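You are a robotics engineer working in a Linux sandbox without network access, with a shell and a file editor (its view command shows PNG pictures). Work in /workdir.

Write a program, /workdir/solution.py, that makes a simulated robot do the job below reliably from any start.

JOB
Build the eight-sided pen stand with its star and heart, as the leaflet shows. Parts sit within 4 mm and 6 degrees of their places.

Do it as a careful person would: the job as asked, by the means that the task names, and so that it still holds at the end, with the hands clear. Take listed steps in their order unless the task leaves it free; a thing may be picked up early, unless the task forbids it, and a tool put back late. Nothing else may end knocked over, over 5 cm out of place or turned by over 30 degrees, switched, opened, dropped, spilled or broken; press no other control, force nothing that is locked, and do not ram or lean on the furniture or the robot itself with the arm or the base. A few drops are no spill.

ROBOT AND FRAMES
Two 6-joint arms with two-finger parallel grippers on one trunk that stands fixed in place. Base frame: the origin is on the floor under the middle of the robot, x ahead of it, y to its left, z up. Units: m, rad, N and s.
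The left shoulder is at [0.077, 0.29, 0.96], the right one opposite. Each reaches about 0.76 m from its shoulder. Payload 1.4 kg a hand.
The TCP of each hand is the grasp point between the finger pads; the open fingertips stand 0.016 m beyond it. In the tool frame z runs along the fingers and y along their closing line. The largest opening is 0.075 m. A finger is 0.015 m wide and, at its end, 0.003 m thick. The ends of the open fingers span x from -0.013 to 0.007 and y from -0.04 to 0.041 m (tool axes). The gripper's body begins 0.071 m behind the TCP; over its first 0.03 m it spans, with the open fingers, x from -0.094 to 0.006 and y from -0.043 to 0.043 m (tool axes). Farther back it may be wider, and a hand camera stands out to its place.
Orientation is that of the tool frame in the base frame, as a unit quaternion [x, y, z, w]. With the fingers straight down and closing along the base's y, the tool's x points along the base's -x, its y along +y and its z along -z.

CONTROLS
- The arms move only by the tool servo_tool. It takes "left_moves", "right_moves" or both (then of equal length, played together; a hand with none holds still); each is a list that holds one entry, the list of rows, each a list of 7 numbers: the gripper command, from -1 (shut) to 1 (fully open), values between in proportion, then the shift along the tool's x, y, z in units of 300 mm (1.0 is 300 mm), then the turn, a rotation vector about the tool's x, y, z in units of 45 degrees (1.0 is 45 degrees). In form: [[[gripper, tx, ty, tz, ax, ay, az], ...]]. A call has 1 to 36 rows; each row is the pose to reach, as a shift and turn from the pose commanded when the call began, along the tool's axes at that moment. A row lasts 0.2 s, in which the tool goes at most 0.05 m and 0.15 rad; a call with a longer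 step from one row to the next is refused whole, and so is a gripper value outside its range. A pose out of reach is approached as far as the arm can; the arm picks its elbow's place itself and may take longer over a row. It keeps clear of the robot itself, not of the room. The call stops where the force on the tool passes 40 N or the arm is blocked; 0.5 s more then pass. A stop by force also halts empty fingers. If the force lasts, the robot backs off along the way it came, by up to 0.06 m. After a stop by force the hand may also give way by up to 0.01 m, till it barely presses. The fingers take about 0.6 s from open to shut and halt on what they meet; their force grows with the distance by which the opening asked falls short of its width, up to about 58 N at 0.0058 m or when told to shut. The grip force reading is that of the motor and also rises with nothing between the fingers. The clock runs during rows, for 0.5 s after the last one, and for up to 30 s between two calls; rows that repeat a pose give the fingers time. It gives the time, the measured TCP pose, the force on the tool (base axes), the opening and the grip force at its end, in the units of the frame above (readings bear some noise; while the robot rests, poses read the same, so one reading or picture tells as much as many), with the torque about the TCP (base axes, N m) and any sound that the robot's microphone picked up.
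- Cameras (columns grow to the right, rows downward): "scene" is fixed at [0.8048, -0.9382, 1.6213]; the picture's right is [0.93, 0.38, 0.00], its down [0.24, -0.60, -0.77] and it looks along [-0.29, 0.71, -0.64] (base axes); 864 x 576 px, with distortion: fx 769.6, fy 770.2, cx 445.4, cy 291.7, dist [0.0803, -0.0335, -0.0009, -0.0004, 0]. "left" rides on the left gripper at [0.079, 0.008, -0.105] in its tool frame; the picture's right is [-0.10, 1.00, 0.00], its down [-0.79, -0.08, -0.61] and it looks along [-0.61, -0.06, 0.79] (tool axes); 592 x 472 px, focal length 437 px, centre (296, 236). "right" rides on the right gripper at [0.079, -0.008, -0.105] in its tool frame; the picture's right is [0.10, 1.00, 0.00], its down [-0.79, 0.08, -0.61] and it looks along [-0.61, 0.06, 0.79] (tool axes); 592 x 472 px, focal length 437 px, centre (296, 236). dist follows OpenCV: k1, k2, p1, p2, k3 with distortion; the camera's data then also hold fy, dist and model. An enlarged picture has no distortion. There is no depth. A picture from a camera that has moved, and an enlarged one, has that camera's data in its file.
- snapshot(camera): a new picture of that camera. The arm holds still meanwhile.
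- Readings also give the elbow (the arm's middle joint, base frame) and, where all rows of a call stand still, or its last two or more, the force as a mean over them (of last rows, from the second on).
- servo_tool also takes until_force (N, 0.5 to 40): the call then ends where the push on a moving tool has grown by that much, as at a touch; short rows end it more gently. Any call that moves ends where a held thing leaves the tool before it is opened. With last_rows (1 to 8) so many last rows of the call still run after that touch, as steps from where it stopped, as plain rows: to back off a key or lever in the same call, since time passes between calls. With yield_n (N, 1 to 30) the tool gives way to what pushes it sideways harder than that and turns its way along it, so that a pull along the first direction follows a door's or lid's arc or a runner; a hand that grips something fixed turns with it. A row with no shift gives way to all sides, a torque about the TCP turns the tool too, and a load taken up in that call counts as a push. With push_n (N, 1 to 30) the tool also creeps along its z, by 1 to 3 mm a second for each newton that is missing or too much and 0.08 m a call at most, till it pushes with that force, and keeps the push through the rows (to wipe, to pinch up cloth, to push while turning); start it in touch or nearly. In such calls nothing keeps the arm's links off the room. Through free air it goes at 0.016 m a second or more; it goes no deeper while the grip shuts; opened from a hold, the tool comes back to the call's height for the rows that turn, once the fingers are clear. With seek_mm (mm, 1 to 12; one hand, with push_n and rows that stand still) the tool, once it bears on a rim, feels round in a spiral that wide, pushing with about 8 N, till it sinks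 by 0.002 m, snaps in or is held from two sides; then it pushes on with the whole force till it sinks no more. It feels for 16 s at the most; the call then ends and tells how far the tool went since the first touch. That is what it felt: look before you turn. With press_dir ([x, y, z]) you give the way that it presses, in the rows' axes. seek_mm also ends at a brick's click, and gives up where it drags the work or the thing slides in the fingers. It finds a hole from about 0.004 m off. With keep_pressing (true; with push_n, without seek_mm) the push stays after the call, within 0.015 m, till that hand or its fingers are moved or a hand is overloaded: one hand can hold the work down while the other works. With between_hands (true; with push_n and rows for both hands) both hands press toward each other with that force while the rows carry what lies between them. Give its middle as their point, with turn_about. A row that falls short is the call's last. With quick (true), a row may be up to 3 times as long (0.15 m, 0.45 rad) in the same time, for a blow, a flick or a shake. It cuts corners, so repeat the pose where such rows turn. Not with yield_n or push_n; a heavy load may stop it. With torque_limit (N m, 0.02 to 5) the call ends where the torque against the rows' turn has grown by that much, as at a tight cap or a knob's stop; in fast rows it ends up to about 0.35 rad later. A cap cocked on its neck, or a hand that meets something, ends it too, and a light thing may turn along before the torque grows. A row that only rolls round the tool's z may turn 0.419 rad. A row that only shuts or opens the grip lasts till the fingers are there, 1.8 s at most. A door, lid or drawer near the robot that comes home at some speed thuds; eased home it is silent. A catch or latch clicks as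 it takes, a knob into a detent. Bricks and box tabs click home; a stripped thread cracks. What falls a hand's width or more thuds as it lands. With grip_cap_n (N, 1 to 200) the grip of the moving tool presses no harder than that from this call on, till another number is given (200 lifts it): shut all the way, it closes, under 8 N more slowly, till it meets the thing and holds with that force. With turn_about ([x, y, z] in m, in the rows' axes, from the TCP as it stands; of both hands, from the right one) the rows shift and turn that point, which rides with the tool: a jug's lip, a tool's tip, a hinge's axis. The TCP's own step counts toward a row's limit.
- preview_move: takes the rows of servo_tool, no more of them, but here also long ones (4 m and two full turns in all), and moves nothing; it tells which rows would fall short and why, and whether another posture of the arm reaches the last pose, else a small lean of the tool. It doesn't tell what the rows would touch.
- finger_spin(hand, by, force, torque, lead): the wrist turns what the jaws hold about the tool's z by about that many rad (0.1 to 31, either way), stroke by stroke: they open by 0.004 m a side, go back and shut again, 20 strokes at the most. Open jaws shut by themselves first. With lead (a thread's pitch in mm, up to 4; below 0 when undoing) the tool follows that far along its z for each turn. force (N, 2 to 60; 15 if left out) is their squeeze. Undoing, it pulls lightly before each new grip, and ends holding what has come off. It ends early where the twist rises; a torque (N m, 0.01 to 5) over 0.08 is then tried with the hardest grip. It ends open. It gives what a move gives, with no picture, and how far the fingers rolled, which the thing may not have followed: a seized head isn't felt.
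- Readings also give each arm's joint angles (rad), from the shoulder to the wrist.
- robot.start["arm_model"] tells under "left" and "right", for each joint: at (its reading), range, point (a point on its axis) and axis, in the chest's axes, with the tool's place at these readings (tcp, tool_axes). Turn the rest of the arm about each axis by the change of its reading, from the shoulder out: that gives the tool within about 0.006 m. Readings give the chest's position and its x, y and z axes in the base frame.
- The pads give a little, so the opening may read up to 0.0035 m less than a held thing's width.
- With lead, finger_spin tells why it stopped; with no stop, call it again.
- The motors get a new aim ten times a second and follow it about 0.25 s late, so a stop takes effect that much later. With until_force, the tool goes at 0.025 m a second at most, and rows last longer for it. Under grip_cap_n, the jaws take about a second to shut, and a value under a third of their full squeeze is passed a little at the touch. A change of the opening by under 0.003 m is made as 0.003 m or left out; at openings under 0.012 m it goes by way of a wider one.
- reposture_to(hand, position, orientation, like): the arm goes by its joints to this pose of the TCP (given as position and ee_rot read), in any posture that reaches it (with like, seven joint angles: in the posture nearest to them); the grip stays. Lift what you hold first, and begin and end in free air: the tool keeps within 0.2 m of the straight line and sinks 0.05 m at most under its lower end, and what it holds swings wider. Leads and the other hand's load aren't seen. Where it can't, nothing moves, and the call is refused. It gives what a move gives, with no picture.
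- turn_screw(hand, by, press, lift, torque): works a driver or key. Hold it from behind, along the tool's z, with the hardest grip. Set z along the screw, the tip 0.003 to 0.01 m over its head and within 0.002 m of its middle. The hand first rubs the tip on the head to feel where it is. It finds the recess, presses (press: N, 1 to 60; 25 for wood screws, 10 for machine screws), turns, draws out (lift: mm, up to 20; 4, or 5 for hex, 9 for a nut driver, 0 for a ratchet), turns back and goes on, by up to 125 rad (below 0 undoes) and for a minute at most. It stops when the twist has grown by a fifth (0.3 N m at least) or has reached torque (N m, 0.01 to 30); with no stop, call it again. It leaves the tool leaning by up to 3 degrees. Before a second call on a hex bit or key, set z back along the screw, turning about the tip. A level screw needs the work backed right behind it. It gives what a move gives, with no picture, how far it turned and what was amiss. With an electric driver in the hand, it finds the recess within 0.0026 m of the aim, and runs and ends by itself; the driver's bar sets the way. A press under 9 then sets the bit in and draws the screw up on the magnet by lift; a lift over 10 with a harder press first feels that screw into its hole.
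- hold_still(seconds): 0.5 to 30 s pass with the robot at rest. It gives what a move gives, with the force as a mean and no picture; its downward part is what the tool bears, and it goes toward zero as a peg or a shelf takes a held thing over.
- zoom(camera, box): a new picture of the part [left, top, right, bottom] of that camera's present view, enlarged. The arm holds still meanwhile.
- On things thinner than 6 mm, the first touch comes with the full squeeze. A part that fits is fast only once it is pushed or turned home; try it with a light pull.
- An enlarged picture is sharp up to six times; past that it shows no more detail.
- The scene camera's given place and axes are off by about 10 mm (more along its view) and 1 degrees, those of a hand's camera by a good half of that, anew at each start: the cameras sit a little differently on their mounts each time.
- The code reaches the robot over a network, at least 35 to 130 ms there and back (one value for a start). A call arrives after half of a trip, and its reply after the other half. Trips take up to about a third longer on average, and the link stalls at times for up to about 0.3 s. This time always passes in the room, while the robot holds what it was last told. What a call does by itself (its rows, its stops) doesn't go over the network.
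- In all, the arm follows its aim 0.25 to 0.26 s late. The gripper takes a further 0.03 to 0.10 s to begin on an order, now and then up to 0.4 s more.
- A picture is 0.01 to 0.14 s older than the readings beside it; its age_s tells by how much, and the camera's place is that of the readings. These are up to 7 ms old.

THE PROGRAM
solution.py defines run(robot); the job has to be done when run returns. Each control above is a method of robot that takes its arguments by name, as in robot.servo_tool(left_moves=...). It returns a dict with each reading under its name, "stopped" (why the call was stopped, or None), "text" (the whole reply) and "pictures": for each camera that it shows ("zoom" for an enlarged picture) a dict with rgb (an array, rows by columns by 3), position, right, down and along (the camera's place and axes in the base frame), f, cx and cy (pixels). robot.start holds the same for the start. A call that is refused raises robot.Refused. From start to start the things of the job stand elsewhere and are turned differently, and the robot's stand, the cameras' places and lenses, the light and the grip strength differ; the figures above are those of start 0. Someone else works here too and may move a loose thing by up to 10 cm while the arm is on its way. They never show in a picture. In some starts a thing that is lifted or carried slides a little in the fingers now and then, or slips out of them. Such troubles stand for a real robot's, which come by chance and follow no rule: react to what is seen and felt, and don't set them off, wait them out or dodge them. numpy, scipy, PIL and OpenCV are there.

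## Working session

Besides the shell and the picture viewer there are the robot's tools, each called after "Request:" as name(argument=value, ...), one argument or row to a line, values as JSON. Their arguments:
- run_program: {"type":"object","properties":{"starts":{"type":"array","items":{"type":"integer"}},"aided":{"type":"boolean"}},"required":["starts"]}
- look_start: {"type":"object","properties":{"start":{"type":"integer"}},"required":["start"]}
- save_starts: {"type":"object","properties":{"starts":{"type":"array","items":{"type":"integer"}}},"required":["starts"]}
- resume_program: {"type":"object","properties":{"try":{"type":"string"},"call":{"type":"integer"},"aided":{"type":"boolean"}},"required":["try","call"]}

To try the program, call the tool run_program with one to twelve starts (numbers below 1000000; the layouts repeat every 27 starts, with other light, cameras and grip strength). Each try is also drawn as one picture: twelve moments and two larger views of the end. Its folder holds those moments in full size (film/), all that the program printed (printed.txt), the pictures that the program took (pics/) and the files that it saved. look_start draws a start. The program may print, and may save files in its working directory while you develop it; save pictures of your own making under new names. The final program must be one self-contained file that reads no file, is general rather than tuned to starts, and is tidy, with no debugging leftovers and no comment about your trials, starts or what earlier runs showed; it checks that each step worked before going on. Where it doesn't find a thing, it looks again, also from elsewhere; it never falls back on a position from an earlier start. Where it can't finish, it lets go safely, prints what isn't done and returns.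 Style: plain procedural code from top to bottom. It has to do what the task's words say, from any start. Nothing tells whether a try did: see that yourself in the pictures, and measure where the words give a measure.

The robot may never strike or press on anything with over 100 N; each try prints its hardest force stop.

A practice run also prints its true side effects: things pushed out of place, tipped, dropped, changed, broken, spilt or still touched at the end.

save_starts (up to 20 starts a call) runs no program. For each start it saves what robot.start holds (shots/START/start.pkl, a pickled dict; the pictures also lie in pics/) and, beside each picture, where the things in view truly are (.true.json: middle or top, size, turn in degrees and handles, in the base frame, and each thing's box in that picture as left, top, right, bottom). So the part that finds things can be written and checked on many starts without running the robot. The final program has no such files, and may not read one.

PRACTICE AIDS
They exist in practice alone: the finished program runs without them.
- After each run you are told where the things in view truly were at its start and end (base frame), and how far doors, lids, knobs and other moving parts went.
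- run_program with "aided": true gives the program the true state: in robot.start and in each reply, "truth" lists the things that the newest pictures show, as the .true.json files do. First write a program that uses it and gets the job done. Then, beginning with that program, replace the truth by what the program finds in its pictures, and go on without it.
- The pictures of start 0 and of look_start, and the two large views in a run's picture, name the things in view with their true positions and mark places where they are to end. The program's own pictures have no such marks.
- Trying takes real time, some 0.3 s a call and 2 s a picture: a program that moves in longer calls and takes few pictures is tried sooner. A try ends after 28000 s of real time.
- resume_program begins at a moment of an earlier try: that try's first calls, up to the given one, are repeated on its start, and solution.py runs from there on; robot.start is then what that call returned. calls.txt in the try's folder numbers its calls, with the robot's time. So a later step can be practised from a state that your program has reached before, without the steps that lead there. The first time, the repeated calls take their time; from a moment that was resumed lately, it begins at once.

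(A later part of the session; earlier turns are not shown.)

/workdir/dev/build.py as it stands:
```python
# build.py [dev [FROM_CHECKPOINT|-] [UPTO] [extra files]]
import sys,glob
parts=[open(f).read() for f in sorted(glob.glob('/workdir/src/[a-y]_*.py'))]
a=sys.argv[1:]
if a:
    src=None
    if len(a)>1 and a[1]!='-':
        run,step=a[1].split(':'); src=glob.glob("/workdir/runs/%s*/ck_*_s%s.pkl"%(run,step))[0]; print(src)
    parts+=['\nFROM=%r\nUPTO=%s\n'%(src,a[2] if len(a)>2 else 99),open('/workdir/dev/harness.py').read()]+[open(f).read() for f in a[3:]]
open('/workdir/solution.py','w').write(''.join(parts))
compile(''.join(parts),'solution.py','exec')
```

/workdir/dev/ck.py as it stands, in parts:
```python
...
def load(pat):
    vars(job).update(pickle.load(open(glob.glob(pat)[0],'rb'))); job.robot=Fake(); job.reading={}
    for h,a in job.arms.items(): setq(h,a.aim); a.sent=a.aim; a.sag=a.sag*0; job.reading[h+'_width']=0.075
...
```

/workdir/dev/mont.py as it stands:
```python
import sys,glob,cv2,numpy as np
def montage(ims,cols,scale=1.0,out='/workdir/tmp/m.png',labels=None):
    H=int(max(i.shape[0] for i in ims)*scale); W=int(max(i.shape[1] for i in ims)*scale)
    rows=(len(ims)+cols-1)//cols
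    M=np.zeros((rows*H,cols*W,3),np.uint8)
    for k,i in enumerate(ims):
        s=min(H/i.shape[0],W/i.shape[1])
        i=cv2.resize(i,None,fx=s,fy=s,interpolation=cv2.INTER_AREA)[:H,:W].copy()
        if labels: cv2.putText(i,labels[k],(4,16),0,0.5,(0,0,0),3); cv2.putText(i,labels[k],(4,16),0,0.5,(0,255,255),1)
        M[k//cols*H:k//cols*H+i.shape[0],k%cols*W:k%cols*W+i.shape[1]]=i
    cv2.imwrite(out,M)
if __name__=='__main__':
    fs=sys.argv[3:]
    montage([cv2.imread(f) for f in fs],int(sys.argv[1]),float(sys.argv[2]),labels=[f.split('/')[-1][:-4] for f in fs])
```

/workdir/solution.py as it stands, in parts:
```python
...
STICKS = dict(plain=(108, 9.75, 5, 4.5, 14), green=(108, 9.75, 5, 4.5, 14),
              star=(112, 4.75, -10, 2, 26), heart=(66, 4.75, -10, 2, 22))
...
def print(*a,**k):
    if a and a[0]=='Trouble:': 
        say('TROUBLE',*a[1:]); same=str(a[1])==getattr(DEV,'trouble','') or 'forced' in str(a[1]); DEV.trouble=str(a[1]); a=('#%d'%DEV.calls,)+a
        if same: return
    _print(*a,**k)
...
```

```bash
cd /workdir && python3 dev/build.py && cp solution.py final_v3.py && cat > tmp/lean.py <<'E'

STICKS['green']=(108, 9.75, 5, 7, 14)
E
python3 dev/build.py dev - 11 tmp/lean.py; cat > tmp/cnt.py <<'E'
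import sys,re,pickle,glob,os,collections
exec(open('dev/lib.py').read())
for a in sys.argv[1:]:
  for d in sorted(glob.glob('runs/'+a)):
    L={e['n']:e for e in pickle.load(open(d+'/log.pkl','rb'))}; cur=None; c=collections.defaultdict(set); tilt={}
    for l in open(d+'/log.txt'):
        m=re.match(r'#(\d+) ===== (\d+)',l)
        if m: cur=int(m[2])
        m=re.match(r'#(\d+) +pinch stave \d +tilt (\d+)',l)
        if m: tilt[cur]=m[2]
        m=re.match(r'#(\d+) +offset',l)
        if m and int(m[1]) in L and 'insert' in L[int(m[1])]['by'] and 'nudge' in L[int(m[1])]['by'] and 'seat_load' not in L[int(m[1])]['by']: c[cur].add(m[1])
    print(d[5:],[len(c[s]) for s in range(3,11)],'tilts',*[tilt.get(s) for s in range(7,11)])
E
python3 tmp/cnt.py '04[03]_start14[069]' 043_start153 058_start242 '059_*'
```

```text
040_start140 [1, 1, 2, 1, 1, 1, 1, 17] tilts 45 45 50 55
040_start146 [2, 2, 2, 1, 13, 10, 13, 2] tilts 50 50 55 55
043_start149 [1, 1, 2, 1, 1, 1, 2, 3] tilts 45 45 50 50
043_start153 [1, 1, 1, 1, 1, 1, 4, 1] tilts 45 45 55 55
058_start242 [1, 1, 1, 1, 1, 1, 7, 1] tilts 45 50 55 55
059_start140 [1, 1, 1, 1, 1, 1, 1, 1] tilts 45 50 55 55
059_start146 [1, 1, 1, 1, 2, 1, 12, 2] tilts 50 50 55 55
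059_start149 [1, 1, 1, 1, 2, 1, 5, 1] tilts 45 45 50 50
059_start153 [1, 1, 3, 1, 9, 1, 5, 1] tilts 50 50 55 55
059_start242 [1, 1, 1, 1, 1, 1, 2, 1] tilts 45 45 50 55
059_start269 [1, 2, 3, 1, 1, 1, 1, 1] tilts 45 50 55 55
059_start275 [1, 1, 1, 1, 1, 1, 2, 1] tilts 45 45 50 50
059_start296 [1, 1, 1, 1, 1, 1, 1, 1] tilts 45 45 50 55
```

Request:
run_program(
  starts=[140,146,149,153,242,269],
  aided=true,
)

```text
start 140: the program ran to its end; ended at 770 s after 481 calls; force stops 0; side effects: none; picture: runs/061_start140/film.png
truly, at the start (base frame, m): pen stand base middle [0.626, -0.047, 0.76], turned -36.0 degrees; card liner middle [0.659, -0.221, 0.776], turned 112.0 degrees; eight-sided rim middle [0.532, -0.141, 0.749], turned -144.0 degrees; card star middle [0.505, 0.106, 0.814], turned -46.0 degrees; card heart middle [0.546, 0.062, 0.784], turned -46.0 degrees; plain stave middle [0.372, -0.028, 0.803], turned -46.0 degrees; green stave middle [0.405, 0.004, 0.803], turned -46.0 degrees; plain stave middle [0.443, -0.034, 0.803], turned -46.0 degrees; green stave middle [0.41, -0.066, 0.803], turned -46.0 degrees; plain stave middle [0.476, -0.002, 0.803], turned -46.0 degrees; green stave middle [0.438, 0.037, 0.803], turned -46.0 degrees; plain stave middle [0.471, 0.069, 0.803], turned -46.0 degrees; green stave middle [0.509, 0.03, 0.803], turned -46.0 degrees; stave holder middle [0.455, 0.015, 0.75], turned -46.0 degrees
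truly, at the end (base frame, m): pen stand base middle [0.512, -0.122, 0.76], turned 6.0 degrees; card liner middle [0.537, -0.118, 0.806], turned 85.0 degrees; eight-sided rim middle [0.719, -0.162, 0.749], turned 180.0 degrees; card star middle [0.505, 0.11, 0.814], turned -47.0 degrees; card heart middle [0.544, 0.064, 0.784], turned -47.0 degrees; plain stave middle [0.541, -0.153, 0.811], turned -174.0 degrees; green stave middle [0.557, -0.095, 0.811], turned -39.0 degrees; plain stave middle [0.571, -0.116, 0.811], turned -84.0 degrees; green stave middle [0.564, -0.14, 0.811], turned -129.0 degrees; plain stave middle [0.504, -0.123, 0.811], turned -84.0 degrees; green stave middle [0.518, -0.144, 0.811], turned -39.0 degrees; plain stave middle [0.534, -0.085, 0.811], turned -174.0 degrees; green stave middle [0.511, -0.098, 0.811], turned -129.0 degrees; stave holder middle [0.452, 0.018, 0.75], turned -47.0 degrees
#82 STOP stopped in row 8 (right hand): the held thing left the tool; the commanded pose is now the measured one
#82 Trouble: the right arm was stopped: stopped in row 8 (right hand): the held thing left the tool; the commanded pose is now the measured one
#115 STOP stopped in row 6 (right hand): the held thing left the tool; the commanded pose is now the measured one
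#115 Trouble: the right arm was stopped: stopped in row 6 (right hand): the held thing left the tool; the commanded pose is now the measured one
#481 FINAL 9 parts; off: ['plst r34 a-91 z14 t3', 'plst r33 a-0 z14 t3', 'grst r33 a-44 z14 t3', 'plst r34 a-180 z14 t3', 'plst r34 a90 z14 t3', 'grst r34 a136 z14 t3']
#481 end 945s

start 146: the program ran to its end; ended at 712 s after 449 calls; force stops 0; side effects: none; picture: runs/061_start146/film.png
truly, at the start (base frame, m): pen stand base middle [0.605, -0.089, 0.76], turned -48.0 degrees; card liner middle [0.557, -0.192, 0.776], turned -28.0 degrees; eight-sided rim middle [0.685, -0.311, 0.749], turned 63.0 degrees; card star middle [0.5, 0.095, 0.814], turned -43.0 degrees; card heart middle [0.542, 0.053, 0.784], turned -43.0 degrees; plain stave middle [0.373, -0.046, 0.803], turned -43.0 degrees; green stave middle [0.405, -0.012, 0.803], turned -43.0 degrees; plain stave middle [0.444, -0.049, 0.803], turned -43.0 degrees; green stave middle [0.413, -0.083, 0.803], turned -43.0 degrees; plain stave middle [0.475, -0.015, 0.803], turned -43.0 degrees; green stave middle [0.436, 0.022, 0.803], turned -43.0 degrees; plain stave middle [0.467, 0.055, 0.803], turned -43.0 degrees; green stave middle [0.507, 0.019, 0.803], turned -43.0 degrees; stave holder middle [0.454, 0.001, 0.75], turned -43.0 degrees; pen stand leaflet middle [0.737, 0.078, 0.873], turned -49.0 degrees
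truly, at the end (base frame, m): pen stand base middle [0.535, -0.124, 0.76], turned 8.0 degrees; card liner middle [0.561, -0.12, 0.806], turned -52.0 degrees; eight-sided rim middle [0.685, -0.311, 0.749], turned 63.0 degrees; card star middle [0.5, 0.099, 0.814], turned -43.0 degrees; card heart middle [0.541, 0.055, 0.784], turned -43.0 degrees; plain stave middle [0.565, -0.155, 0.811], turned -172.0 degrees; green stave middle [0.58, -0.096, 0.811], turned -37.0 degrees; plain stave middle [0.595, -0.117, 0.811], turned -82.0 degrees; green stave middle [0.585, -0.139, 0.811], turned -127.0 degrees; plain stave middle [0.528, -0.126, 0.811], turned -82.0 degrees; green stave middle [0.542, -0.146, 0.811], turned -38.0 degrees; plain stave middle [0.557, -0.088, 0.811], turned -172.0 degrees; green stave middle [0.534, -0.101, 0.811], turned -127.0 degrees; stave holder middle [0.452, 0.004, 0.75], turned -43.0 degrees
#449 FINAL 9 parts; off: ['plst r35 a-91 z14 t3', 'plst r34 a-2 z14 t3', 'plst r33 a-178 z14 t3', 'plst r33 a89 z14 t3', 'grst r33 a136 z14 t3']
#449 end 904s

start 149: the program ran to its end; ended at 624 s after 385 calls; force stops 0; side effects: none; picture: runs/061_start149/film.png
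truly, at the start (base frame, m): pen stand base middle [0.595, -0.086, 0.76], turned 99.0 degrees; card liner middle [0.55, -0.28, 0.776], turned 51.0 degrees; eight-sided rim middle [0.689, -0.273, 0.749], turned 88.0 degrees; card star middle [0.485, 0.163, 0.814], turned -36.0 degrees; card heart middle [0.533, 0.126, 0.784], turned -36.0 degrees; plain stave middle [0.376, 0.009, 0.803], turned -36.0 degrees; green stave middle [0.403, 0.046, 0.803], turned -36.0 degrees; plain stave middle [0.447, 0.014, 0.803], turned -36.0 degrees; green stave middle [0.42, -0.023, 0.803], turned -36.0 degrees; plain stave middle [0.474, 0.051, 0.803], turned -36.0 degrees; green stave middle [0.43, 0.083, 0.803], turned -36.0 degrees; plain stave middle [0.458, 0.12, 0.803], turned -36.0 degrees; green stave middle [0.501, 0.088, 0.803], turned -36.0 degrees; stave holder middle [0.451, 0.065, 0.75], turned -36.0 degrees
truly, at the end (base frame, m): pen stand base middle [0.542, -0.061, 0.76], turned 15.0 degrees; card liner middle [0.567, -0.055, 0.806], turned 32.0 degrees; eight-sided rim middle [0.689, -0.273, 0.749], turned 88.0 degrees; card star middle [0.486, 0.164, 0.814], turned -37.0 degrees; card heart middle [0.532, 0.126, 0.784], turned -37.0 degrees; plain stave middle [0.576, -0.087, 0.811], turned -165.0 degrees; green stave middle [0.583, -0.027, 0.811], turned -30.0 degrees; plain stave middle [0.6, -0.046, 0.811], turned -75.0 degrees; green stave middle [0.596, -0.071, 0.811], turned -120.0 degrees; plain stave middle [0.534, -0.063, 0.811], turned -75.0 degrees; green stave middle [0.552, -0.082, 0.811], turned -31.0 degrees; plain stave middle [0.559, -0.022, 0.811], turned -165.0 degrees; green stave middle [0.538, -0.037, 0.811], turned -120.0 degrees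; stave holder middle [0.45, 0.065, 0.75], turned -37.0 degrees
#385 FINAL 9 parts; off: ['plst r34 a-90 z14 t3', 'plst r34 a-1 z14 t3', 'grst r33 a-45 z14 t3', 'plst r34 a180 z14 t3', 'grst r34 a134 z14 t3']
#385 end 791s

start 153: the program ran to its end; ended at 685 s after 440 calls; force stops 0; side effects: none; picture: runs/061_start153/film.png
truly, at the start (base frame, m): pen stand base middle [0.607, -0.02, 0.76], turned 51.0 degrees; card liner middle [0.752, -0.18, 0.776], turned 110.0 degrees; eight-sided rim middle [0.618, -0.264, 0.749], turned 154.0 degrees; card star middle [0.49, 0.146, 0.814], turned -36.0 degrees; card heart middle [0.537, 0.11, 0.784], turned -36.0 degrees; plain stave middle [0.382, -0.009, 0.803], turned -36.0 degrees; green stave middle [0.409, 0.028, 0.803], turned -36.0 degrees; plain stave middle [0.453, -0.003, 0.803], turned -36.0 degrees; green stave middle [0.426, -0.04, 0.803], turned -36.0 degrees; plain stave middle [0.48, 0.035, 0.803], turned -36.0 degrees; green stave middle [0.436, 0.066, 0.803], turned -36.0 degrees; plain stave middle [0.463, 0.103, 0.803], turned -36.0 degrees; green stave middle [0.506, 0.072, 0.803], turned -36.0 degrees; stave holder middle [0.456, 0.048, 0.75], turned -36.0 degrees
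truly, at the end (base frame, m): pen stand base middle [0.551, -0.073, 0.76], turned 10.0 degrees; card liner middle [0.577, -0.068, 0.806], turned 89.0 degrees; eight-sided rim middle [0.618, -0.264, 0.749], turned 154.0 degrees; card star middle [0.49, 0.149, 0.814], turned -36.0 degrees; card heart middle [0.536, 0.111, 0.784], turned -36.0 degrees; plain stave middle [0.583, -0.101, 0.811], turned -170.0 degrees; green stave middle [0.596, -0.04, 0.811], turned -35.0 degrees; plain stave middle [0.61, -0.062, 0.811], turned -80.0 degrees; green stave middle [0.604, -0.087, 0.811], turned -125.0 degrees; plain stave middle [0.543, -0.074, 0.811], turned -80.0 degrees; green stave middle [0.559, -0.094, 0.811], turned -34.0 degrees; plain stave middle [0.57, -0.035, 0.811], turned -170.0 degrees; green stave middle [0.549, -0.049, 0.811], turned -125.0 degrees; stave holder middle [0.454, 0.049, 0.75], turned -36.0 degrees
#440 FINAL 9 parts; off: ['grst r34 a46 z14 t3', 'plst r34 a1 z14 t3', 'plst r34 a179 z14 t3', 'plst r34 a91 z14 t3', 'grst r34 a135 z14 t3']
#440 end 906s

start 242: the program ran to its end; ended at 719 s after 445 calls; force stops 0; side effects: none; picture: runs/061_start242/film.png
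truly, at the start (base frame, m): pen stand base middle [0.617, -0.052, 0.76], turned -48.0 degrees; card liner middle [0.62, -0.341, 0.776], turned 90.0 degrees; eight-sided rim middle [0.493, -0.133, 0.749], turned -75.0 degrees; card star middle [0.489, 0.114, 0.814], turned -40.0 degrees; card heart middle [0.534, 0.073, 0.784], turned -40.0 degrees; plain stave middle [0.37, -0.033, 0.803], turned -40.0 degrees; green stave middle [0.399, 0.003, 0.803], turned -40.0 degrees; plain stave middle [0.441, -0.032, 0.803], turned -40.0 degrees; green stave middle [0.411, -0.067, 0.803], turned -40.0 degrees; plain stave middle [0.47, 0.003, 0.803], turned -40.0 degrees; green stave middle [0.429, 0.038, 0.803], turned -40.0 degrees; plain stave middle [0.459, 0.073, 0.803], turned -40.0 degrees; green stave middle [0.5, 0.038, 0.803], turned -40.0 degrees; stave holder middle [0.448, 0.018, 0.75], turned -40.0 degrees
truly, at the end (base frame, m): pen stand base middle [0.525, -0.116, 0.76], turned 10.0 degrees; card liner middle [0.551, -0.111, 0.806], turned 86.0 degrees; eight-sided rim middle [0.628, -0.242, 0.749], turned -135.0 degrees; card star middle [0.49, 0.116, 0.814], turned -41.0 degrees; card heart middle [0.533, 0.074, 0.784], turned -41.0 degrees; plain stave middle [0.557, -0.144, 0.811], turned -170.0 degrees; green stave middle [0.569, -0.085, 0.811], turned -35.0 degrees; plain stave middle [0.584, -0.105, 0.811], turned -80.0 degrees; green stave middle [0.578, -0.13, 0.811], turned -125.0 degrees; plain stave middle [0.518, -0.117, 0.811], turned -80.0 degrees; green stave middle [0.533, -0.137, 0.811], turned -35.0 degrees; plain stave middle [0.545, -0.078, 0.811], turned -170.0 degrees; green stave middle [0.523, -0.092, 0.811], turned -125.0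 degrees; stave holder middle [0.446, 0.019, 0.75], turned -41.0 degrees
#445 FINAL 9 parts; off: ['plst r33 a-89 z14 t3', 'plst r34 a1 z14 t3', 'plst r33 a180 z14 t3', 'plst r34 a90 z14 t3', 'grst r34 a135 z14 t3']
#445 end 901s

start 269: the program ran to its end; ended at 781 s after 489 calls; force stops 0; side effects: none; picture: runs/061_start269/film.png
truly, at the start (base frame, m): pen stand base middle [0.617, -0.052, 0.76], turned -48.0 degrees; card liner middle [0.62, -0.341, 0.776], turned 90.0 degrees; eight-sided rim middle [0.493, -0.133, 0.749], turned -75.0 degrees; card star middle [0.489, 0.114, 0.814], turned -40.0 degrees; card heart middle [0.534, 0.073, 0.784], turned -40.0 degrees; plain stave middle [0.37, -0.033, 0.803], turned -40.0 degrees; green stave middle [0.399, 0.003, 0.803], turned -40.0 degrees; plain stave middle [0.441, -0.032, 0.803], turned -40.0 degrees; green stave middle [0.411, -0.067, 0.803], turned -40.0 degrees; plain stave middle [0.47, 0.003, 0.803], turned -40.0 degrees; green stave middle [0.429, 0.038, 0.803], turned -40.0 degrees; plain stave middle [0.459, 0.073, 0.803], turned -40.0 degrees; green stave middle [0.5, 0.038, 0.803], turned -40.0 degrees; stave holder middle [0.448, 0.018, 0.75], turned -40.0 degrees; pen stand leaflet middle [0.733, 0.106, 0.873], turned -44.0 degrees
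truly, at the end (base frame, m): pen stand base middle [0.524, -0.115, 0.76], turned 9.0 degrees; card liner middle [0.55, -0.111, 0.806], turned 83.0 degrees; eight-sided rim middle [0.635, -0.238, 0.749], turned -134.0 degrees; card star middle [0.489, 0.117, 0.814], turned -41.0 degrees; card heart middle [0.532, 0.074, 0.784], turned -41.0 degrees; plain stave middle [0.554, -0.145, 0.811], turned -171.0 degrees; green stave middle [0.569, -0.084, 0.811], turned -36.0 degrees; plain stave middle [0.583, -0.106, 0.811], turned -81.0 degrees; green stave middle [0.577, -0.131, 0.811], turned -126.0 degrees; plain stave middle [0.516, -0.117, 0.811], turned -81.0 degrees; green stave middle [0.531, -0.137, 0.811], turned -37.0 degrees; plain stave middle [0.544, -0.078, 0.811], turned -171.0 degrees; green stave middle [0.522, -0.092, 0.811], turned -126.0 degrees; stave holder middle [0.444, 0.02, 0.75], turned -41.0 degrees
#489 FINAL 9 parts; off: ['plst r34 a-92 z14 t3', 'grst r33 a45 z14 t3', 'plst r34 a-1 z14 t3', 'grst r34 a-45 z14 t3', 'plst r34 a-179 z14 t3', 'plst r33 a91 z14 t3', 'grst r34 a137 z14 t3']
#489 end 1003s
```

```bash
cd /workdir && python3 tmp/cnt.py '061_*'; cat tmp/lean.py; grep -n "STICKS" -r src | head; ls; ls src dev tmp | head -100
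```

```text
061_start140 [1, 1, 1, 1, 2, 1, 1, 1] tilts 45 45 50 50
061_start146 [1, 2, 2, 2, 2, 1, 1, 1] tilts 50 50 55 55
061_start149 [1, 1, 1, 1, 1, 1, 1, 1] tilts 45 45 50 50
061_start153 [2, 1, 2, 1, 1, 2, 1, 1] tilts 50 45 55 55
061_start242 [1, 2, 2, 1, 1, 1, 4, 1] tilts 45 45 50 55
061_start269 [1, 2, 1, 1, 4, 1, 1, 2] tilts 45 45 55 55

STICKS['green']=(108, 9.75, 5, 7, 14)
src/k_fallen.py:65:    for along in np.arange(12, STICKS[job.kinds[name]][0] - 25 * (name not in STAVES), 12) * MM:
src/k_fallen.py:87:    if abs(grip(hand, 0, 30) - 2 * STICKS[job.kinds[name]][1] * MM) > 4 * MM:
src/i_handle.py:10:STICKS = dict(plain=(108, 9.75, 5, 4.5, 14), green=(108, 9.75, 5, 4.5, 14),
src/i_handle.py:67:    return [pad_pose(carry(frame, np.array([3, 0, STICKS[kind][0]]) * MM), yaw_of(frame), tilt * DEG) for tilt in range(35, 71, 5)]
src/i_handle.py:73:    width, lean = GRIPS[kind][0] * MM, STICKS[kind][2] * DEG if kind in STICKS else 0
src/m_build.py:28:    hand = "left" if job.kinds[name] in STICKS else "right"
src/m_build.py:144:    _, half_width, lean, side_lean, release = STICKS[job.kinds[job.arms["left"].load]]
dev
final_v1.py
final_v2.py
final_v3.py
pics
runs
shots
solution.py
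src
src_before_tipped
start0
tmp
dev:
base0.py
build.py
ck.py
dry.py
ed.py
errs.py
geo1.py
geo2.py
geo3.py
harness.py
kin.py
kp.py
lib.py
mont.py
pics.py
replay.py
shares.py
sum.py
t1.py
taps.py
z1.py
zc.py

src:
a_geo.py
b_shapes.py
c_vision.py
d_arm.py
e_robot.py
f_space.py
g_look.py
g_room.py
h_start.py
i_handle.py
j_base.py
k_fallen.py
m_build.py
y_run.py

tmp:
a.png
a.py
b.png
b.py
boss.py
c.py
cal12.pkl
carry.py
cnt.py
col.py
drop.py
drops.py
dry0.txt
dry1.txt
dry2.txt
dry3.txt
dry_0.txt
dry_12.txt
dry_16.txt
dry_4.txt
dry_8.txt
e.py
e1.py
err12.pkl
exp242.py
exp49.py
f.py
force_drop.py
fr.py
g.pkl
geo.py
ins.py
judge.py
judge2.py
keep.py
leaflet.png
lean.py
lg.sh
m.png
m1.png
mm.py
mv.py
nk.py
o.py
oor.py
pp.py
rect.py
rel.py
sag.py
sag2.py
sag3.py
seq.py
src_ctx3
t.py
t1.py
t2.py
t3.py
t4.py
t5.py
```

```bash
cd /workdir && sed -i 's/green=(108, 9.75, 5, 4.5, 14)/green=(108, 9.75, 5, 7, 14)/' src/i_handle.py && python3 dev/build.py && cp solution.py final_v4.py && wc solution.py && sed -n 1,420p solution.py
```

```text
 1917 11753 90294 solution.py
"""Builds the eight-sided pen stand: liner, four plain staves, four green staves, rim, star and heart.

The parts are found by matching their shapes with the pictures. The right hand slides and turns the base and fits the
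liner and the rim; the left hand sets the staves, the star and the heart. The job begins at run(), at the end of the file.
"""

from itertools import product
from types import SimpleNamespace

import cv2
import numpy as np
from scipy.optimize import least_squares
from scipy.spatial import cKDTree
from scipy.spatial.transform import Rotation

MM = 0.001
DEG = np.pi / 180
UP = np.array([0.0, 0.0, 1.0])


# ---------------------------------------------------------------- poses

def rot(vector):
    return Rotation.from_rotvec(vector).as_matrix()


def rotvec(matrix):
    return Rotation.from_matrix(matrix[:3, :3]).as_rotvec()


def pose(position=(0, 0, 0), axes=np.eye(3)):
    result = np.eye(4)
    result[:3, :3] = axes
    result[:3, 3] = position
    return result


def shift(x=0.0, y=0.0, z=0.0):
    return pose((x, y, z))


def turn(x=0.0, y=0.0, z=0.0):
    return pose(axes=rot((x, y, z)))


def lifted(frame, height):
    return shift(z=height) @ frame


def inv(frame):
    return np.linalg.inv(frame)


def carry(frame, points):
    return np.asarray(points) @ frame[:3, :3].T + frame[:3, 3]


def wrap(angle, period=2 * np.pi):
    return (angle + period / 2) % period - period / 2


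def yaw_of(frame):
    return np.arctan2(frame[1, 0], frame[0, 0])


def heading_of(tool_pose):
    """The level direction in which the fingers lean."""
    return np.arctan2(-tool_pose[0, 1], tool_pose[1, 1])


def lean_of(frame):
    return np.arccos(np.clip(frame[2, 2], -1, 1))


def unit(vectors):
    return vectors / np.maximum(np.linalg.norm(vectors, axis=-1, keepdims=True), 1e-12)


# ---------------------------------------------------------------- shapes of the parts (outlines in mm)

OTHER, DARK, MAGENTA, PINK, RED, WOOD, PALE, YELLOW, GREEN, STRIPED, EITHER = range(11)
SHOWS_AS = np.eye(11, dtype=np.float32)
SHOWS_AS[STRIPED, [WOOD, PALE, YELLOW]] = SHOWS_AS[EITHER, [PALE, GREEN]] = 1
SHOWS_AS[WOOD, PALE] = SHOWS_AS[PALE, WOOD] = 0.4
SHOWS_AS[MAGENTA, PINK] = 0.6
SHOWS_AS[PINK, MAGENTA] = SHOWS_AS[PINK, RED] = 0.2
STANDING = turn(x=90 * DEG)
ON_SIDE = shift(36 * MM, 0, 28 * MM) @ turn(y=-90 * DEG)


def prism(outline, low, high, colour, frame=np.eye(4)):
    """A convex solid: its bounding planes, and points along its edges with their directions."""
    outline = np.asarray(outline, float) * MM
    low, high = low * MM, high * MM
    sides = np.roll(outline, -1, 0) - outline
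    normals = unit(sides[:, ::-1] * [1, -1])
    normals *= np.sign(((outline - outline.mean(0)) * normals).sum())
    planes = np.r_[np.c_[normals, np.zeros(len(outline)), -(normals * outline).sum(1)],
                   [[0, 0, 1, -high], [0, 0, -1, low]]]
    edges = [(np.r_[corner, z], np.r_[side, 0]) for corner, side in zip(outline, sides) for z in (low, high)]
    edges += [(np.r_[corner, low], (high - low) * UP) for corner in outline]
    points, ways = [], []
    for start, way in edges:
        count = max(1, round(np.linalg.norm(way) / (2.5 * MM)))
        points += [start + way * (k + 0.5) / count for k in range(count)]
        ways += [way] * count
    points = carry(frame, points)
    middle = (points.min(0) + points.max(0)) / 2
    return dict(planes=planes @ inv(frame), points=points, ways=unit(np.array(ways)) @ frame[:3, :3].T,
                middle=middle, radius=np.linalg.norm(points - middle, axis=1).max() + 2 * MM, colour=colour)


def box(x0, x1, y0, y1):
    return [(x0, y0), (x1, y0), (x1, y1), (x0, y1)]


def circle(radius, count=32, centre=(0, 0)):
    angles = (np.arange(count) + 0.5) * 2 * np.pi / count
    return np.c_[np.cos(angles), np.sin(angles)] * radius + centre


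def octagon_wall(inner, outer, low, high, colour):
    slope = np.tan(22.5 * DEG)
    side = [(inner, -inner * slope), (outer, -outer * slope), (outer, outer * slope), (inner, inner * slope)]
    return [prism(side, low, high, colour, turn(z=k * 45 * DEG)) for k in range(8)]


def base_shape():
    """The origin lies on the table, under the middle of the ring; the block lies toward -x."""
    post = [(29.3, 10.15), (34.8, 10.15), (34.8, 14.41), (31.78, 17.43), (27.9, 13.54)]
    return ([prism(box(-104, 52, -52, 52), 0, 13.6, STRIPED), prism(box(-94, -62, -42, 42), 13.6, 29.6, WOOD),
             prism(circle(29.3 / np.cos(22.5 * DEG), 8), 13.6, 29.6, WOOD),
             prism(circle(24.5, 16), 29.6, 37.8, WOOD), prism(circle(21.7, 16), 37.8, 41.4, WOOD)]
            + [prism(post, 13.6, 29.6, WOOD, turn(z=k * 45 * DEG)) for k in range(8)]
            + octagon_wall(34.8, 42, 13.6, 29.6, MAGENTA))


def stave_shape(colour, width=19.5, thick=4, length=114):
    """The origin is the middle of the foot; the faces look along y."""
    radius = width / 4
    angles = np.linspace(0, np.pi, 6)
    stick = np.r_[[(-radius, 0), (radius, 0)], np.c_[np.cos(angles), np.sin(angles)] * radius + (0, length - radius)]
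    return [prism(stick + (side * radius, 0), -thick / 2, thick / 2, colour, STANDING) for side in (-1, 1)]


def star_shape():
    tips = [26.8 * np.array([np.sin(a), np.cos(a)]) for a in np.arange(5) * 72 * DEG]
    dips = [11.5 * np.array([np.sin(a), np.cos(a)]) for a in (np.arange(5) * 72 + 36) * DEG]
    return [prism(box(-4.75, 4.75, 0, 105), -1, 1, PALE, STANDING)] + [
        prism(np.array([(0, 0), dips[k - 1], tips[k], dips[k]]) + (0, 110.2), -2.5, 2.5, YELLOW, STANDING)
        for k in range(5)]


def heart_shape():
    lobe = np.array([(0, 42), (13, 54), (18.5, 62), (19.5, 68), (17, 74.5), (10, 77), (3.5, 74.5), (0, 69)])
    return [prism(box(-4.75, 4.75, 0, 55), -1, 1, PALE, STANDING)] + [
        prism(lobe * (side, 1), -2.5, 2.5, RED, STANDING) for side in (-1, 1)]


SHAPES = dict(base=base_shape(), holder=[prism(box(-52, 52, -112, 112), 0, 20, WOOD)],
              liner=[prism(circle(28.05, 40), 0, 72, PINK)], tipped=[prism(circle(28.05, 40), 0, 72, PINK, ON_SIDE)],
              rim=octagon_wall(26.5, 36, 11, 17.6, MAGENTA) + octagon_wall(36, 40, 0, 17.5, MAGENTA),
              plain=stave_shape(PALE), green=stave_shape(GREEN), stave=stave_shape(EITHER),
              star=star_shape(), heart=heart_shape())

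TABLE = 0.74
HOLDER_SLOTS = [(x, y) for x in (27, -27) for y in (-92, -46, 0, 46)]
SLOUCH = turn(x=-2.7 * DEG)


def in_holder(x, y):
    return shift(x * MM, (y + 0.3) * MM, 6 * MM) @ SLOUCH


def full_holder(frame):
    return ([("holder", frame), ("star", frame @ in_holder(-30, 96)), ("heart", frame @ in_holder(30, 96))]
            + [("stave", frame @ in_holder(*slot)) for slot in HOLDER_SLOTS])


# ---------------------------------------------------------------- matching shapes with pictures
# A view holds a picture, its colour classes and its camera. A thing is a pair (kind, pose).

NEIGHBOURS = np.array([(x, y, 0) for x in (0, -8, 8) for y in (0, -6, 6, -12, 12)] + [(0, 0, z) for z in (-12, -24, 12)]) * MM
WIDE = [6 * MM] * 3 + [1 * DEG, 6 * DEG, 1 * DEG]


def white_of(rgb):
    pixels = rgb.reshape(-1, 3).astype(np.float32)
    level = pixels.sum(1)
    return np.median(pixels[(level >= np.median(level)) & (pixels.max(1) < 252)], 0)


def make_view(picture, white):
    """Balances a picture's colours against white and sorts its pixels into colour classes."""
    rgb = cv2.GaussianBlur(picture["rgb"].astype(np.float32), (0, 0), 0.7) / white
    hue, strength, light = cv2.split(cv2.cvtColor(rgb, cv2.COLOR_RGB2HSV))
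    hue = (hue + 180) % 360 - 180
    classes = np.select(
        [(light < 0.12) | ((light < 0.45) & (strength < 0.3)), strength < 0.19, hue < -80, hue < -37, hue < -12,
         hue < 14, (hue > 43) & (hue < 60) & (strength > 0.7), hue < 38, hue < 68, hue < 150],
        [DARK, OTHER, OTHER, MAGENTA, PINK, RED, YELLOW, WOOD, PALE, GREEN], OTHER).astype(np.uint8)
    left, _, right = np.linalg.svd(np.c_[picture["right"], picture["down"], picture["along"]])
    return dict(rgb=rgb, classes=classes, f=picture["f"], centre=np.array([picture["cx"], picture["cy"]]) - 0.5,
                size=np.array(classes.shape[::-1]), camera=pose(picture["position"], left @ right))


def project(view, points):
    seen = carry(inv(view["camera"]), points)
    return view["centre"] + view["f"] * seen[..., :2] / np.maximum(seen[..., 2:], 0.005)


def rays_of(view, pixels):
    flat = (pixels - view["centre"]) / view["f"]
    return unit(np.c_[flat, np.ones(len(flat))]) @ view["camera"][:3, :3].T


def within(view, pixels, margin=0):
    return ((pixels >= margin) & (pixels <= view["size"] - 1 - margin)).all(-1)


def classes_at(view, pixels):
    spot = np.clip(np.rint(pixels).astype(int), 0, view["size"] - 1)
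    return view["classes"][spot[..., 1], spot[..., 0]]


def trace(view, pixels, things):
    """Distance, colour and number of the first thing that each pixel's ray meets."""
    rays = rays_of(view, pixels)
    depth, colour, owner = np.full(len(rays), np.inf), np.full(len(rays), OTHER), np.full(len(rays), -1)
    for number, (kind, frame) in enumerate(things):
        eye, ways = carry(inv(frame), view["camera"][:3, 3]), rays @ frame[:3, :3]
        for solid in SHAPES[kind]:
            middle = solid["middle"] - eye
            near = np.flatnonzero(ways @ middle > np.sqrt(max(middle @ middle - solid["radius"] ** 2, 0)))
            slope = ways[near] @ solid["planes"][:, :3].T + 1e-12
            reach = -(solid["planes"][:, :3] @ eye + solid["planes"][:, 3]) / slope
            enter, leave = np.where(slope < 0, reach, 0).max(1), np.where(slope > 0, reach, 9).min(1)
            hit = (enter < leave) & (enter < depth[near])
            depth[near[hit]], colour[near[hit]], owner[near[hit]] = enter[hit], solid["colour"], number
    return depth, colour, owner


def outline_of(view, things, others):
    """Visible edge points of the things at which two colours meet, with those colours."""
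    points = np.vstack([carry(frame, solid["points"]) for kind, frame in things for solid in SHAPES[kind]])
    ways = np.vstack([solid["ways"] @ frame[:3, :3].T for kind, frame in things for solid in SHAPES[kind]])
    pixels = project(view, points)
    keep = within(view, pixels, 2) & (classes_at(view, pixels) != DARK)
    points, ways, pixels = points[keep], ways[keep], pixels[keep]
    normals = unit(project(view, points + 1e-4 * ways) - pixels)[:, ::-1] * [1, -1]
    distance = np.linalg.norm(points - view["camera"][:3, 3], axis=1)
    step = normals * (0.06 * MM * view["f"] / distance)[:, None]
    depth, colour, _ = (x.reshape(2, -1) for x in trace(view, np.r_[pixels - step, pixels + step], things + others))
    keep = (colour[0] != colour[1]) & (np.abs(depth.min(0) - distance) < 4.5 * MM)
    return points[keep], normals[keep], colour[0, keep], colour[1, keep]


def find_edges(view, outline, reach):
    """Looks across each edge point for the change between its two colours. Gives offsets and weights."""
    points, normals, before, after = outline
    step = max(0.5, reach / 20)
    gap = max(2, round(2 / step))
    count = int(reach / step) + 3 * gap
    offsets = np.arange(-count, count + 1) * step
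    spots = (project(view, points)[:, None] + offsets[None, :, None] * normals[:, None]).astype(np.float32)
    seen = classes_at(view, spots)
    first, second = SHOWS_AS[before[:, None], seen], SHOWS_AS[after[:, None], seen]
    lit = seen != DARK
    first, second = (np.where((before == OTHER)[:, None], np.maximum(first, 0.6 * lit * (second == 0)), first),
                     np.where((after == OTHER)[:, None], np.maximum(second, 0.6 * lit * (first == 0)), second))
    fits = (np.roll(first, gap, 1) + np.roll(first, 2 * gap, 1)) * (np.roll(second, -gap, 1) + np.roll(second, -2 * gap, 1)) / 4
    colours = cv2.remap(view["rgb"], spots[..., 0], spots[..., 1], cv2.INTER_LINEAR, borderMode=cv2.BORDER_REPLICATE)
    slope = np.linalg.norm(np.roll(colours, -2, 1) - np.roll(colours, 2, 1), axis=2)
    peak = (slope >= np.roll(slope, 1, 1)) & (slope > np.roll(slope, -1, 1)) & (np.abs(offsets) <= reach)
    score = peak * fits * np.minimum(slope / 0.15, 1) * np.sqrt(slope) * np.exp(-0.7 * (offsets / reach) ** 2)
    rows, best = np.arange(len(points)), np.clip(score.argmax(1), 1, len(offsets) - 2)
    a, b, c = slope[rows, best - 1], slope[rows, best], slope[rows, best + 1]
    found = offsets[best] + step * np.clip(0.5 * (a - c) / np.minimum(a - 2 * b + c, -1e-6), -1, 1)
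    return found, (score[rows, best] > 0) * fits[rows, best] * np.minimum(b / 0.1, 1)


def fit(views, things, others, reaches, spread, pivot=None):
    """Moves the things as one body till their edges match the views.

    Reaches are the search widths of the rounds, in m; spread is how far the pivot, or else the first thing, may be off
    (three shifts, three turns, in its own axes). Gives the motion and the share of edge points that match.
    """
    origin, change = things[0][1] if pivot is None else pivot, np.zeros(6)
    shares = []
    for reach in reaches:
        here = origin @ pose(change[:3], rot(change[3:]))
        slopes, errors, weights, widths = [np.zeros((0, 6))], [[]], [[]], [[]]
        for view in views:
            outline = outline_of(view, moved(here @ inv(origin), things), others)
            points, normals = outline[:2]
            if len(points) < 4:
                continue
            pixels = project(view, points)
            scale = view["f"] / np.linalg.norm(points - view["camera"][:3, 3], axis=1).mean()
            found, weight = find_edges(view, outline, max(reach * scale, 1.5))
            nudges = [origin @ pose(x[:3], rot(x[3:])) @ inv(here) for x in change + 1e-5 * np.eye(6)]
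            slopes.append(np.array([((project(view, carry(nudge, points)) - pixels) * normals).sum(1)
                                    for nudge in nudges]).T / (1e-5 * scale))
            errors.append(found / scale)
            weights.append(weight)
            widths.append(np.full(len(points), max(reach / 4, 0.4 / scale)))
        slopes, errors, weights, widths = (np.concatenate(x) for x in (slopes, errors, weights, widths))
        if (weights > 0).sum() < 8:
            return np.eye(4), 0.0
        step, stiffness = np.zeros(6), 1 / np.square(spread)
        for softness in (4, 2, 1, 1, 1, 1):
            trust = weights / (1 + ((errors - slopes @ step) / (softness * widths)) ** 2) ** 2 / (3 * widths) ** 2
            step = np.linalg.solve(slopes.T * trust @ slopes + np.diag(stiffness), slopes.T @ (trust * errors) - stiffness * change)
        change += step
        shares.append(np.mean((weights > 0.1) & (np.abs(errors - slopes @ step) < 2.5 * widths)))
    return origin @ pose(change[:3], rot(change[3:])) @ inv(origin), max(shares[-3:])


def agreement(views, things, others):
    """How many edge points of the things match the views, less half of those that don't."""
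    matches = [find_edges(view, outline, max(MM * view["f"] / distance_to(view, things), 1.5))[1] > 0.1
               for view in views for outline in [outline_of(view, things, others)] if len(outline[0])]
    return sum(match.sum() - 0.5 * (~match).sum() for match in matches)


def best_fit(views, things, others, doubt, spread, pivot):
    """As fit; where the doubt is wide and the match poor, it is tried from places round about as well."""
    best = fit(views, things, others, reaches_for(2.5 * doubt), spread, pivot)
    if doubt < 4 * MM or best[1] > 0.9:
        return best
    to_beat = 1.15 * agreement(views, moved(best[0], things), others) + 12
    for offset in NEIGHBOURS:
        step = pose(things[0][1][:3, :3] @ offset)
        motion, share = fit(views, moved(step, things), others, reaches_for(0.02), np.maximum(spread, WIDE), step @ pivot)
        merit = agreement(views, moved(motion @ step, things), others)
        if merit > to_beat:
            best, to_beat = (motion @ step, share), merit
    return best


def gain(view, points, things, instead):
    """How much better, on average, some things explain the colours at these points than others would instead."""
    pixels = project(view, points)
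    first, second = (SHOWS_AS[trace(view, pixels, guess)[1], classes_at(view, pixels)] for guess in (things, instead))
    return np.mean((first - second) * within(view, pixels))


def points_of(things, every=5):
    return np.vstack([carry(frame, solid["points"][::every]) for kind, frame in things for solid in SHAPES[kind]])


def middle_of(kind):
    return points_of([(kind, np.eye(4))], 1)[:, 2].max() / 2


def slide(view, things, others, reach):
    """The shift in pixels, up to reach, that lays the things' colours best over the picture, and its merit."""
    corners = project(view, points_of(things))
    low, high = np.maximum(corners.min(0), -reach), np.minimum(corners.max(0), view["size"] + reach)
    if (high - low).min() < 4:
        return np.zeros(2), 0.0
    cell = max(1.5, np.sqrt(np.prod(high - low)) / 70)
    low, high = low - 3 * cell, high + 3 * cell
    grid = np.stack(np.meshgrid(np.arange(low[0], high[0], cell), np.arange(low[1], high[1], cell)), -1)
    _, colour, owner = (x.reshape(grid.shape[:2]) for x in trace(view, grid.reshape(-1, 2), things + others))
    own = (owner >= 0) & (owner < len(things))
    count = int(reach / cell) + 1
    wide = np.stack(np.meshgrid(*(low[i] + cell * np.arange(-count, grid.shape[1 - i] + count) for i in (0, 1))), -1)
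    seen, valid = classes_at(view, wide), within(view, wide)
    score, full = np.zeros((2 * count + 1, 2 * count + 1), np.float32), 1e-6
    for wanted in np.unique(colour[own]):
        mask = own & (colour == wanted)
        unlike = (cv2.dilate(mask.astype(np.uint8), np.ones((7, 7))) > 0) & (SHOWS_AS[colour] @ SHOWS_AS[wanted] < 0.9)
        template = (mask - 0.6 * unlike * min(1, mask.sum() / max(unlike.sum(), 1))) / np.sqrt(mask.sum() + 30)
        shown = np.where(valid & (seen != DARK), SHOWS_AS[wanted, seen], 0.3)
        score += cv2.matchTemplate(shown.astype(np.float32), template.astype(np.float32), cv2.TM_CCORR)
        full += template[mask].sum()
    offsets = np.stack(np.meshgrid(*[np.arange(-count, count + 1) * cell] * 2), -1)
    best = np.unravel_index((score - 0.05 * full * np.square(offsets / reach).sum(-1)).argmax(), score.shape)
    return offsets[best], score[best] / full


def distance_to(view, things):
    return np.linalg.norm(np.mean([frame[:3, 3] for _, frame in things], 0) - view["camera"][:3, 3])


def reaches_for(doubt):
    return [r * MM for r in (12, 8, 6, 4, 3, 2, 1.2, 0.8) if r * MM <= max(doubt / 2.5, 3 * MM)]


def on_level(view, pixel, height):
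    ray, eye = rays_of(view, np.array([pixel]))[0], view["camera"][:3, 3]
    return eye + ray * (height - eye[2]) / min(ray[2], -0.05)


def moved(motion, things):
    return [(kind, motion @ frame) for kind, frame in things]


def slide_level(view, things, others, doubt):
    """The level shift, up to doubt (m), that lays the things best over the picture, and its merit."""
    offset, merit = slide(view, things, others, doubt * view["f"] / distance_to(view, things))
    middle = things[0][1][:3, 3]
    return pose(on_level(view, project(view, middle) + offset, middle[2]) - middle), merit


def aim_camera(view, things, others, doubt):
    """Corrects the view's camera, which may be off by doubt (m, at the things), so that the things match."""
    if doubt > 4 * MM:
        x, y = slide(view, things, others, doubt * view["f"] / distance_to(view, things))[0] / view["f"]
        view["camera"] = view["camera"] @ turn(y, -x, 0)
    motion, share = fit([view], things, others, reaches_for(doubt), [doubt] * 3 + [min(doubt / 0.3, 4 * DEG)] * 3)
    view["camera"] = inv(motion) @ view["camera"]
    return share


def patches_of(view, colour, span, others):
    """The pixels round which a colour, as far as the other things don't explain it, is densest over a span (m)."""
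    shown = SHOWS_AS[colour, view["classes"]]
    rows, columns = np.nonzero(shown)
```

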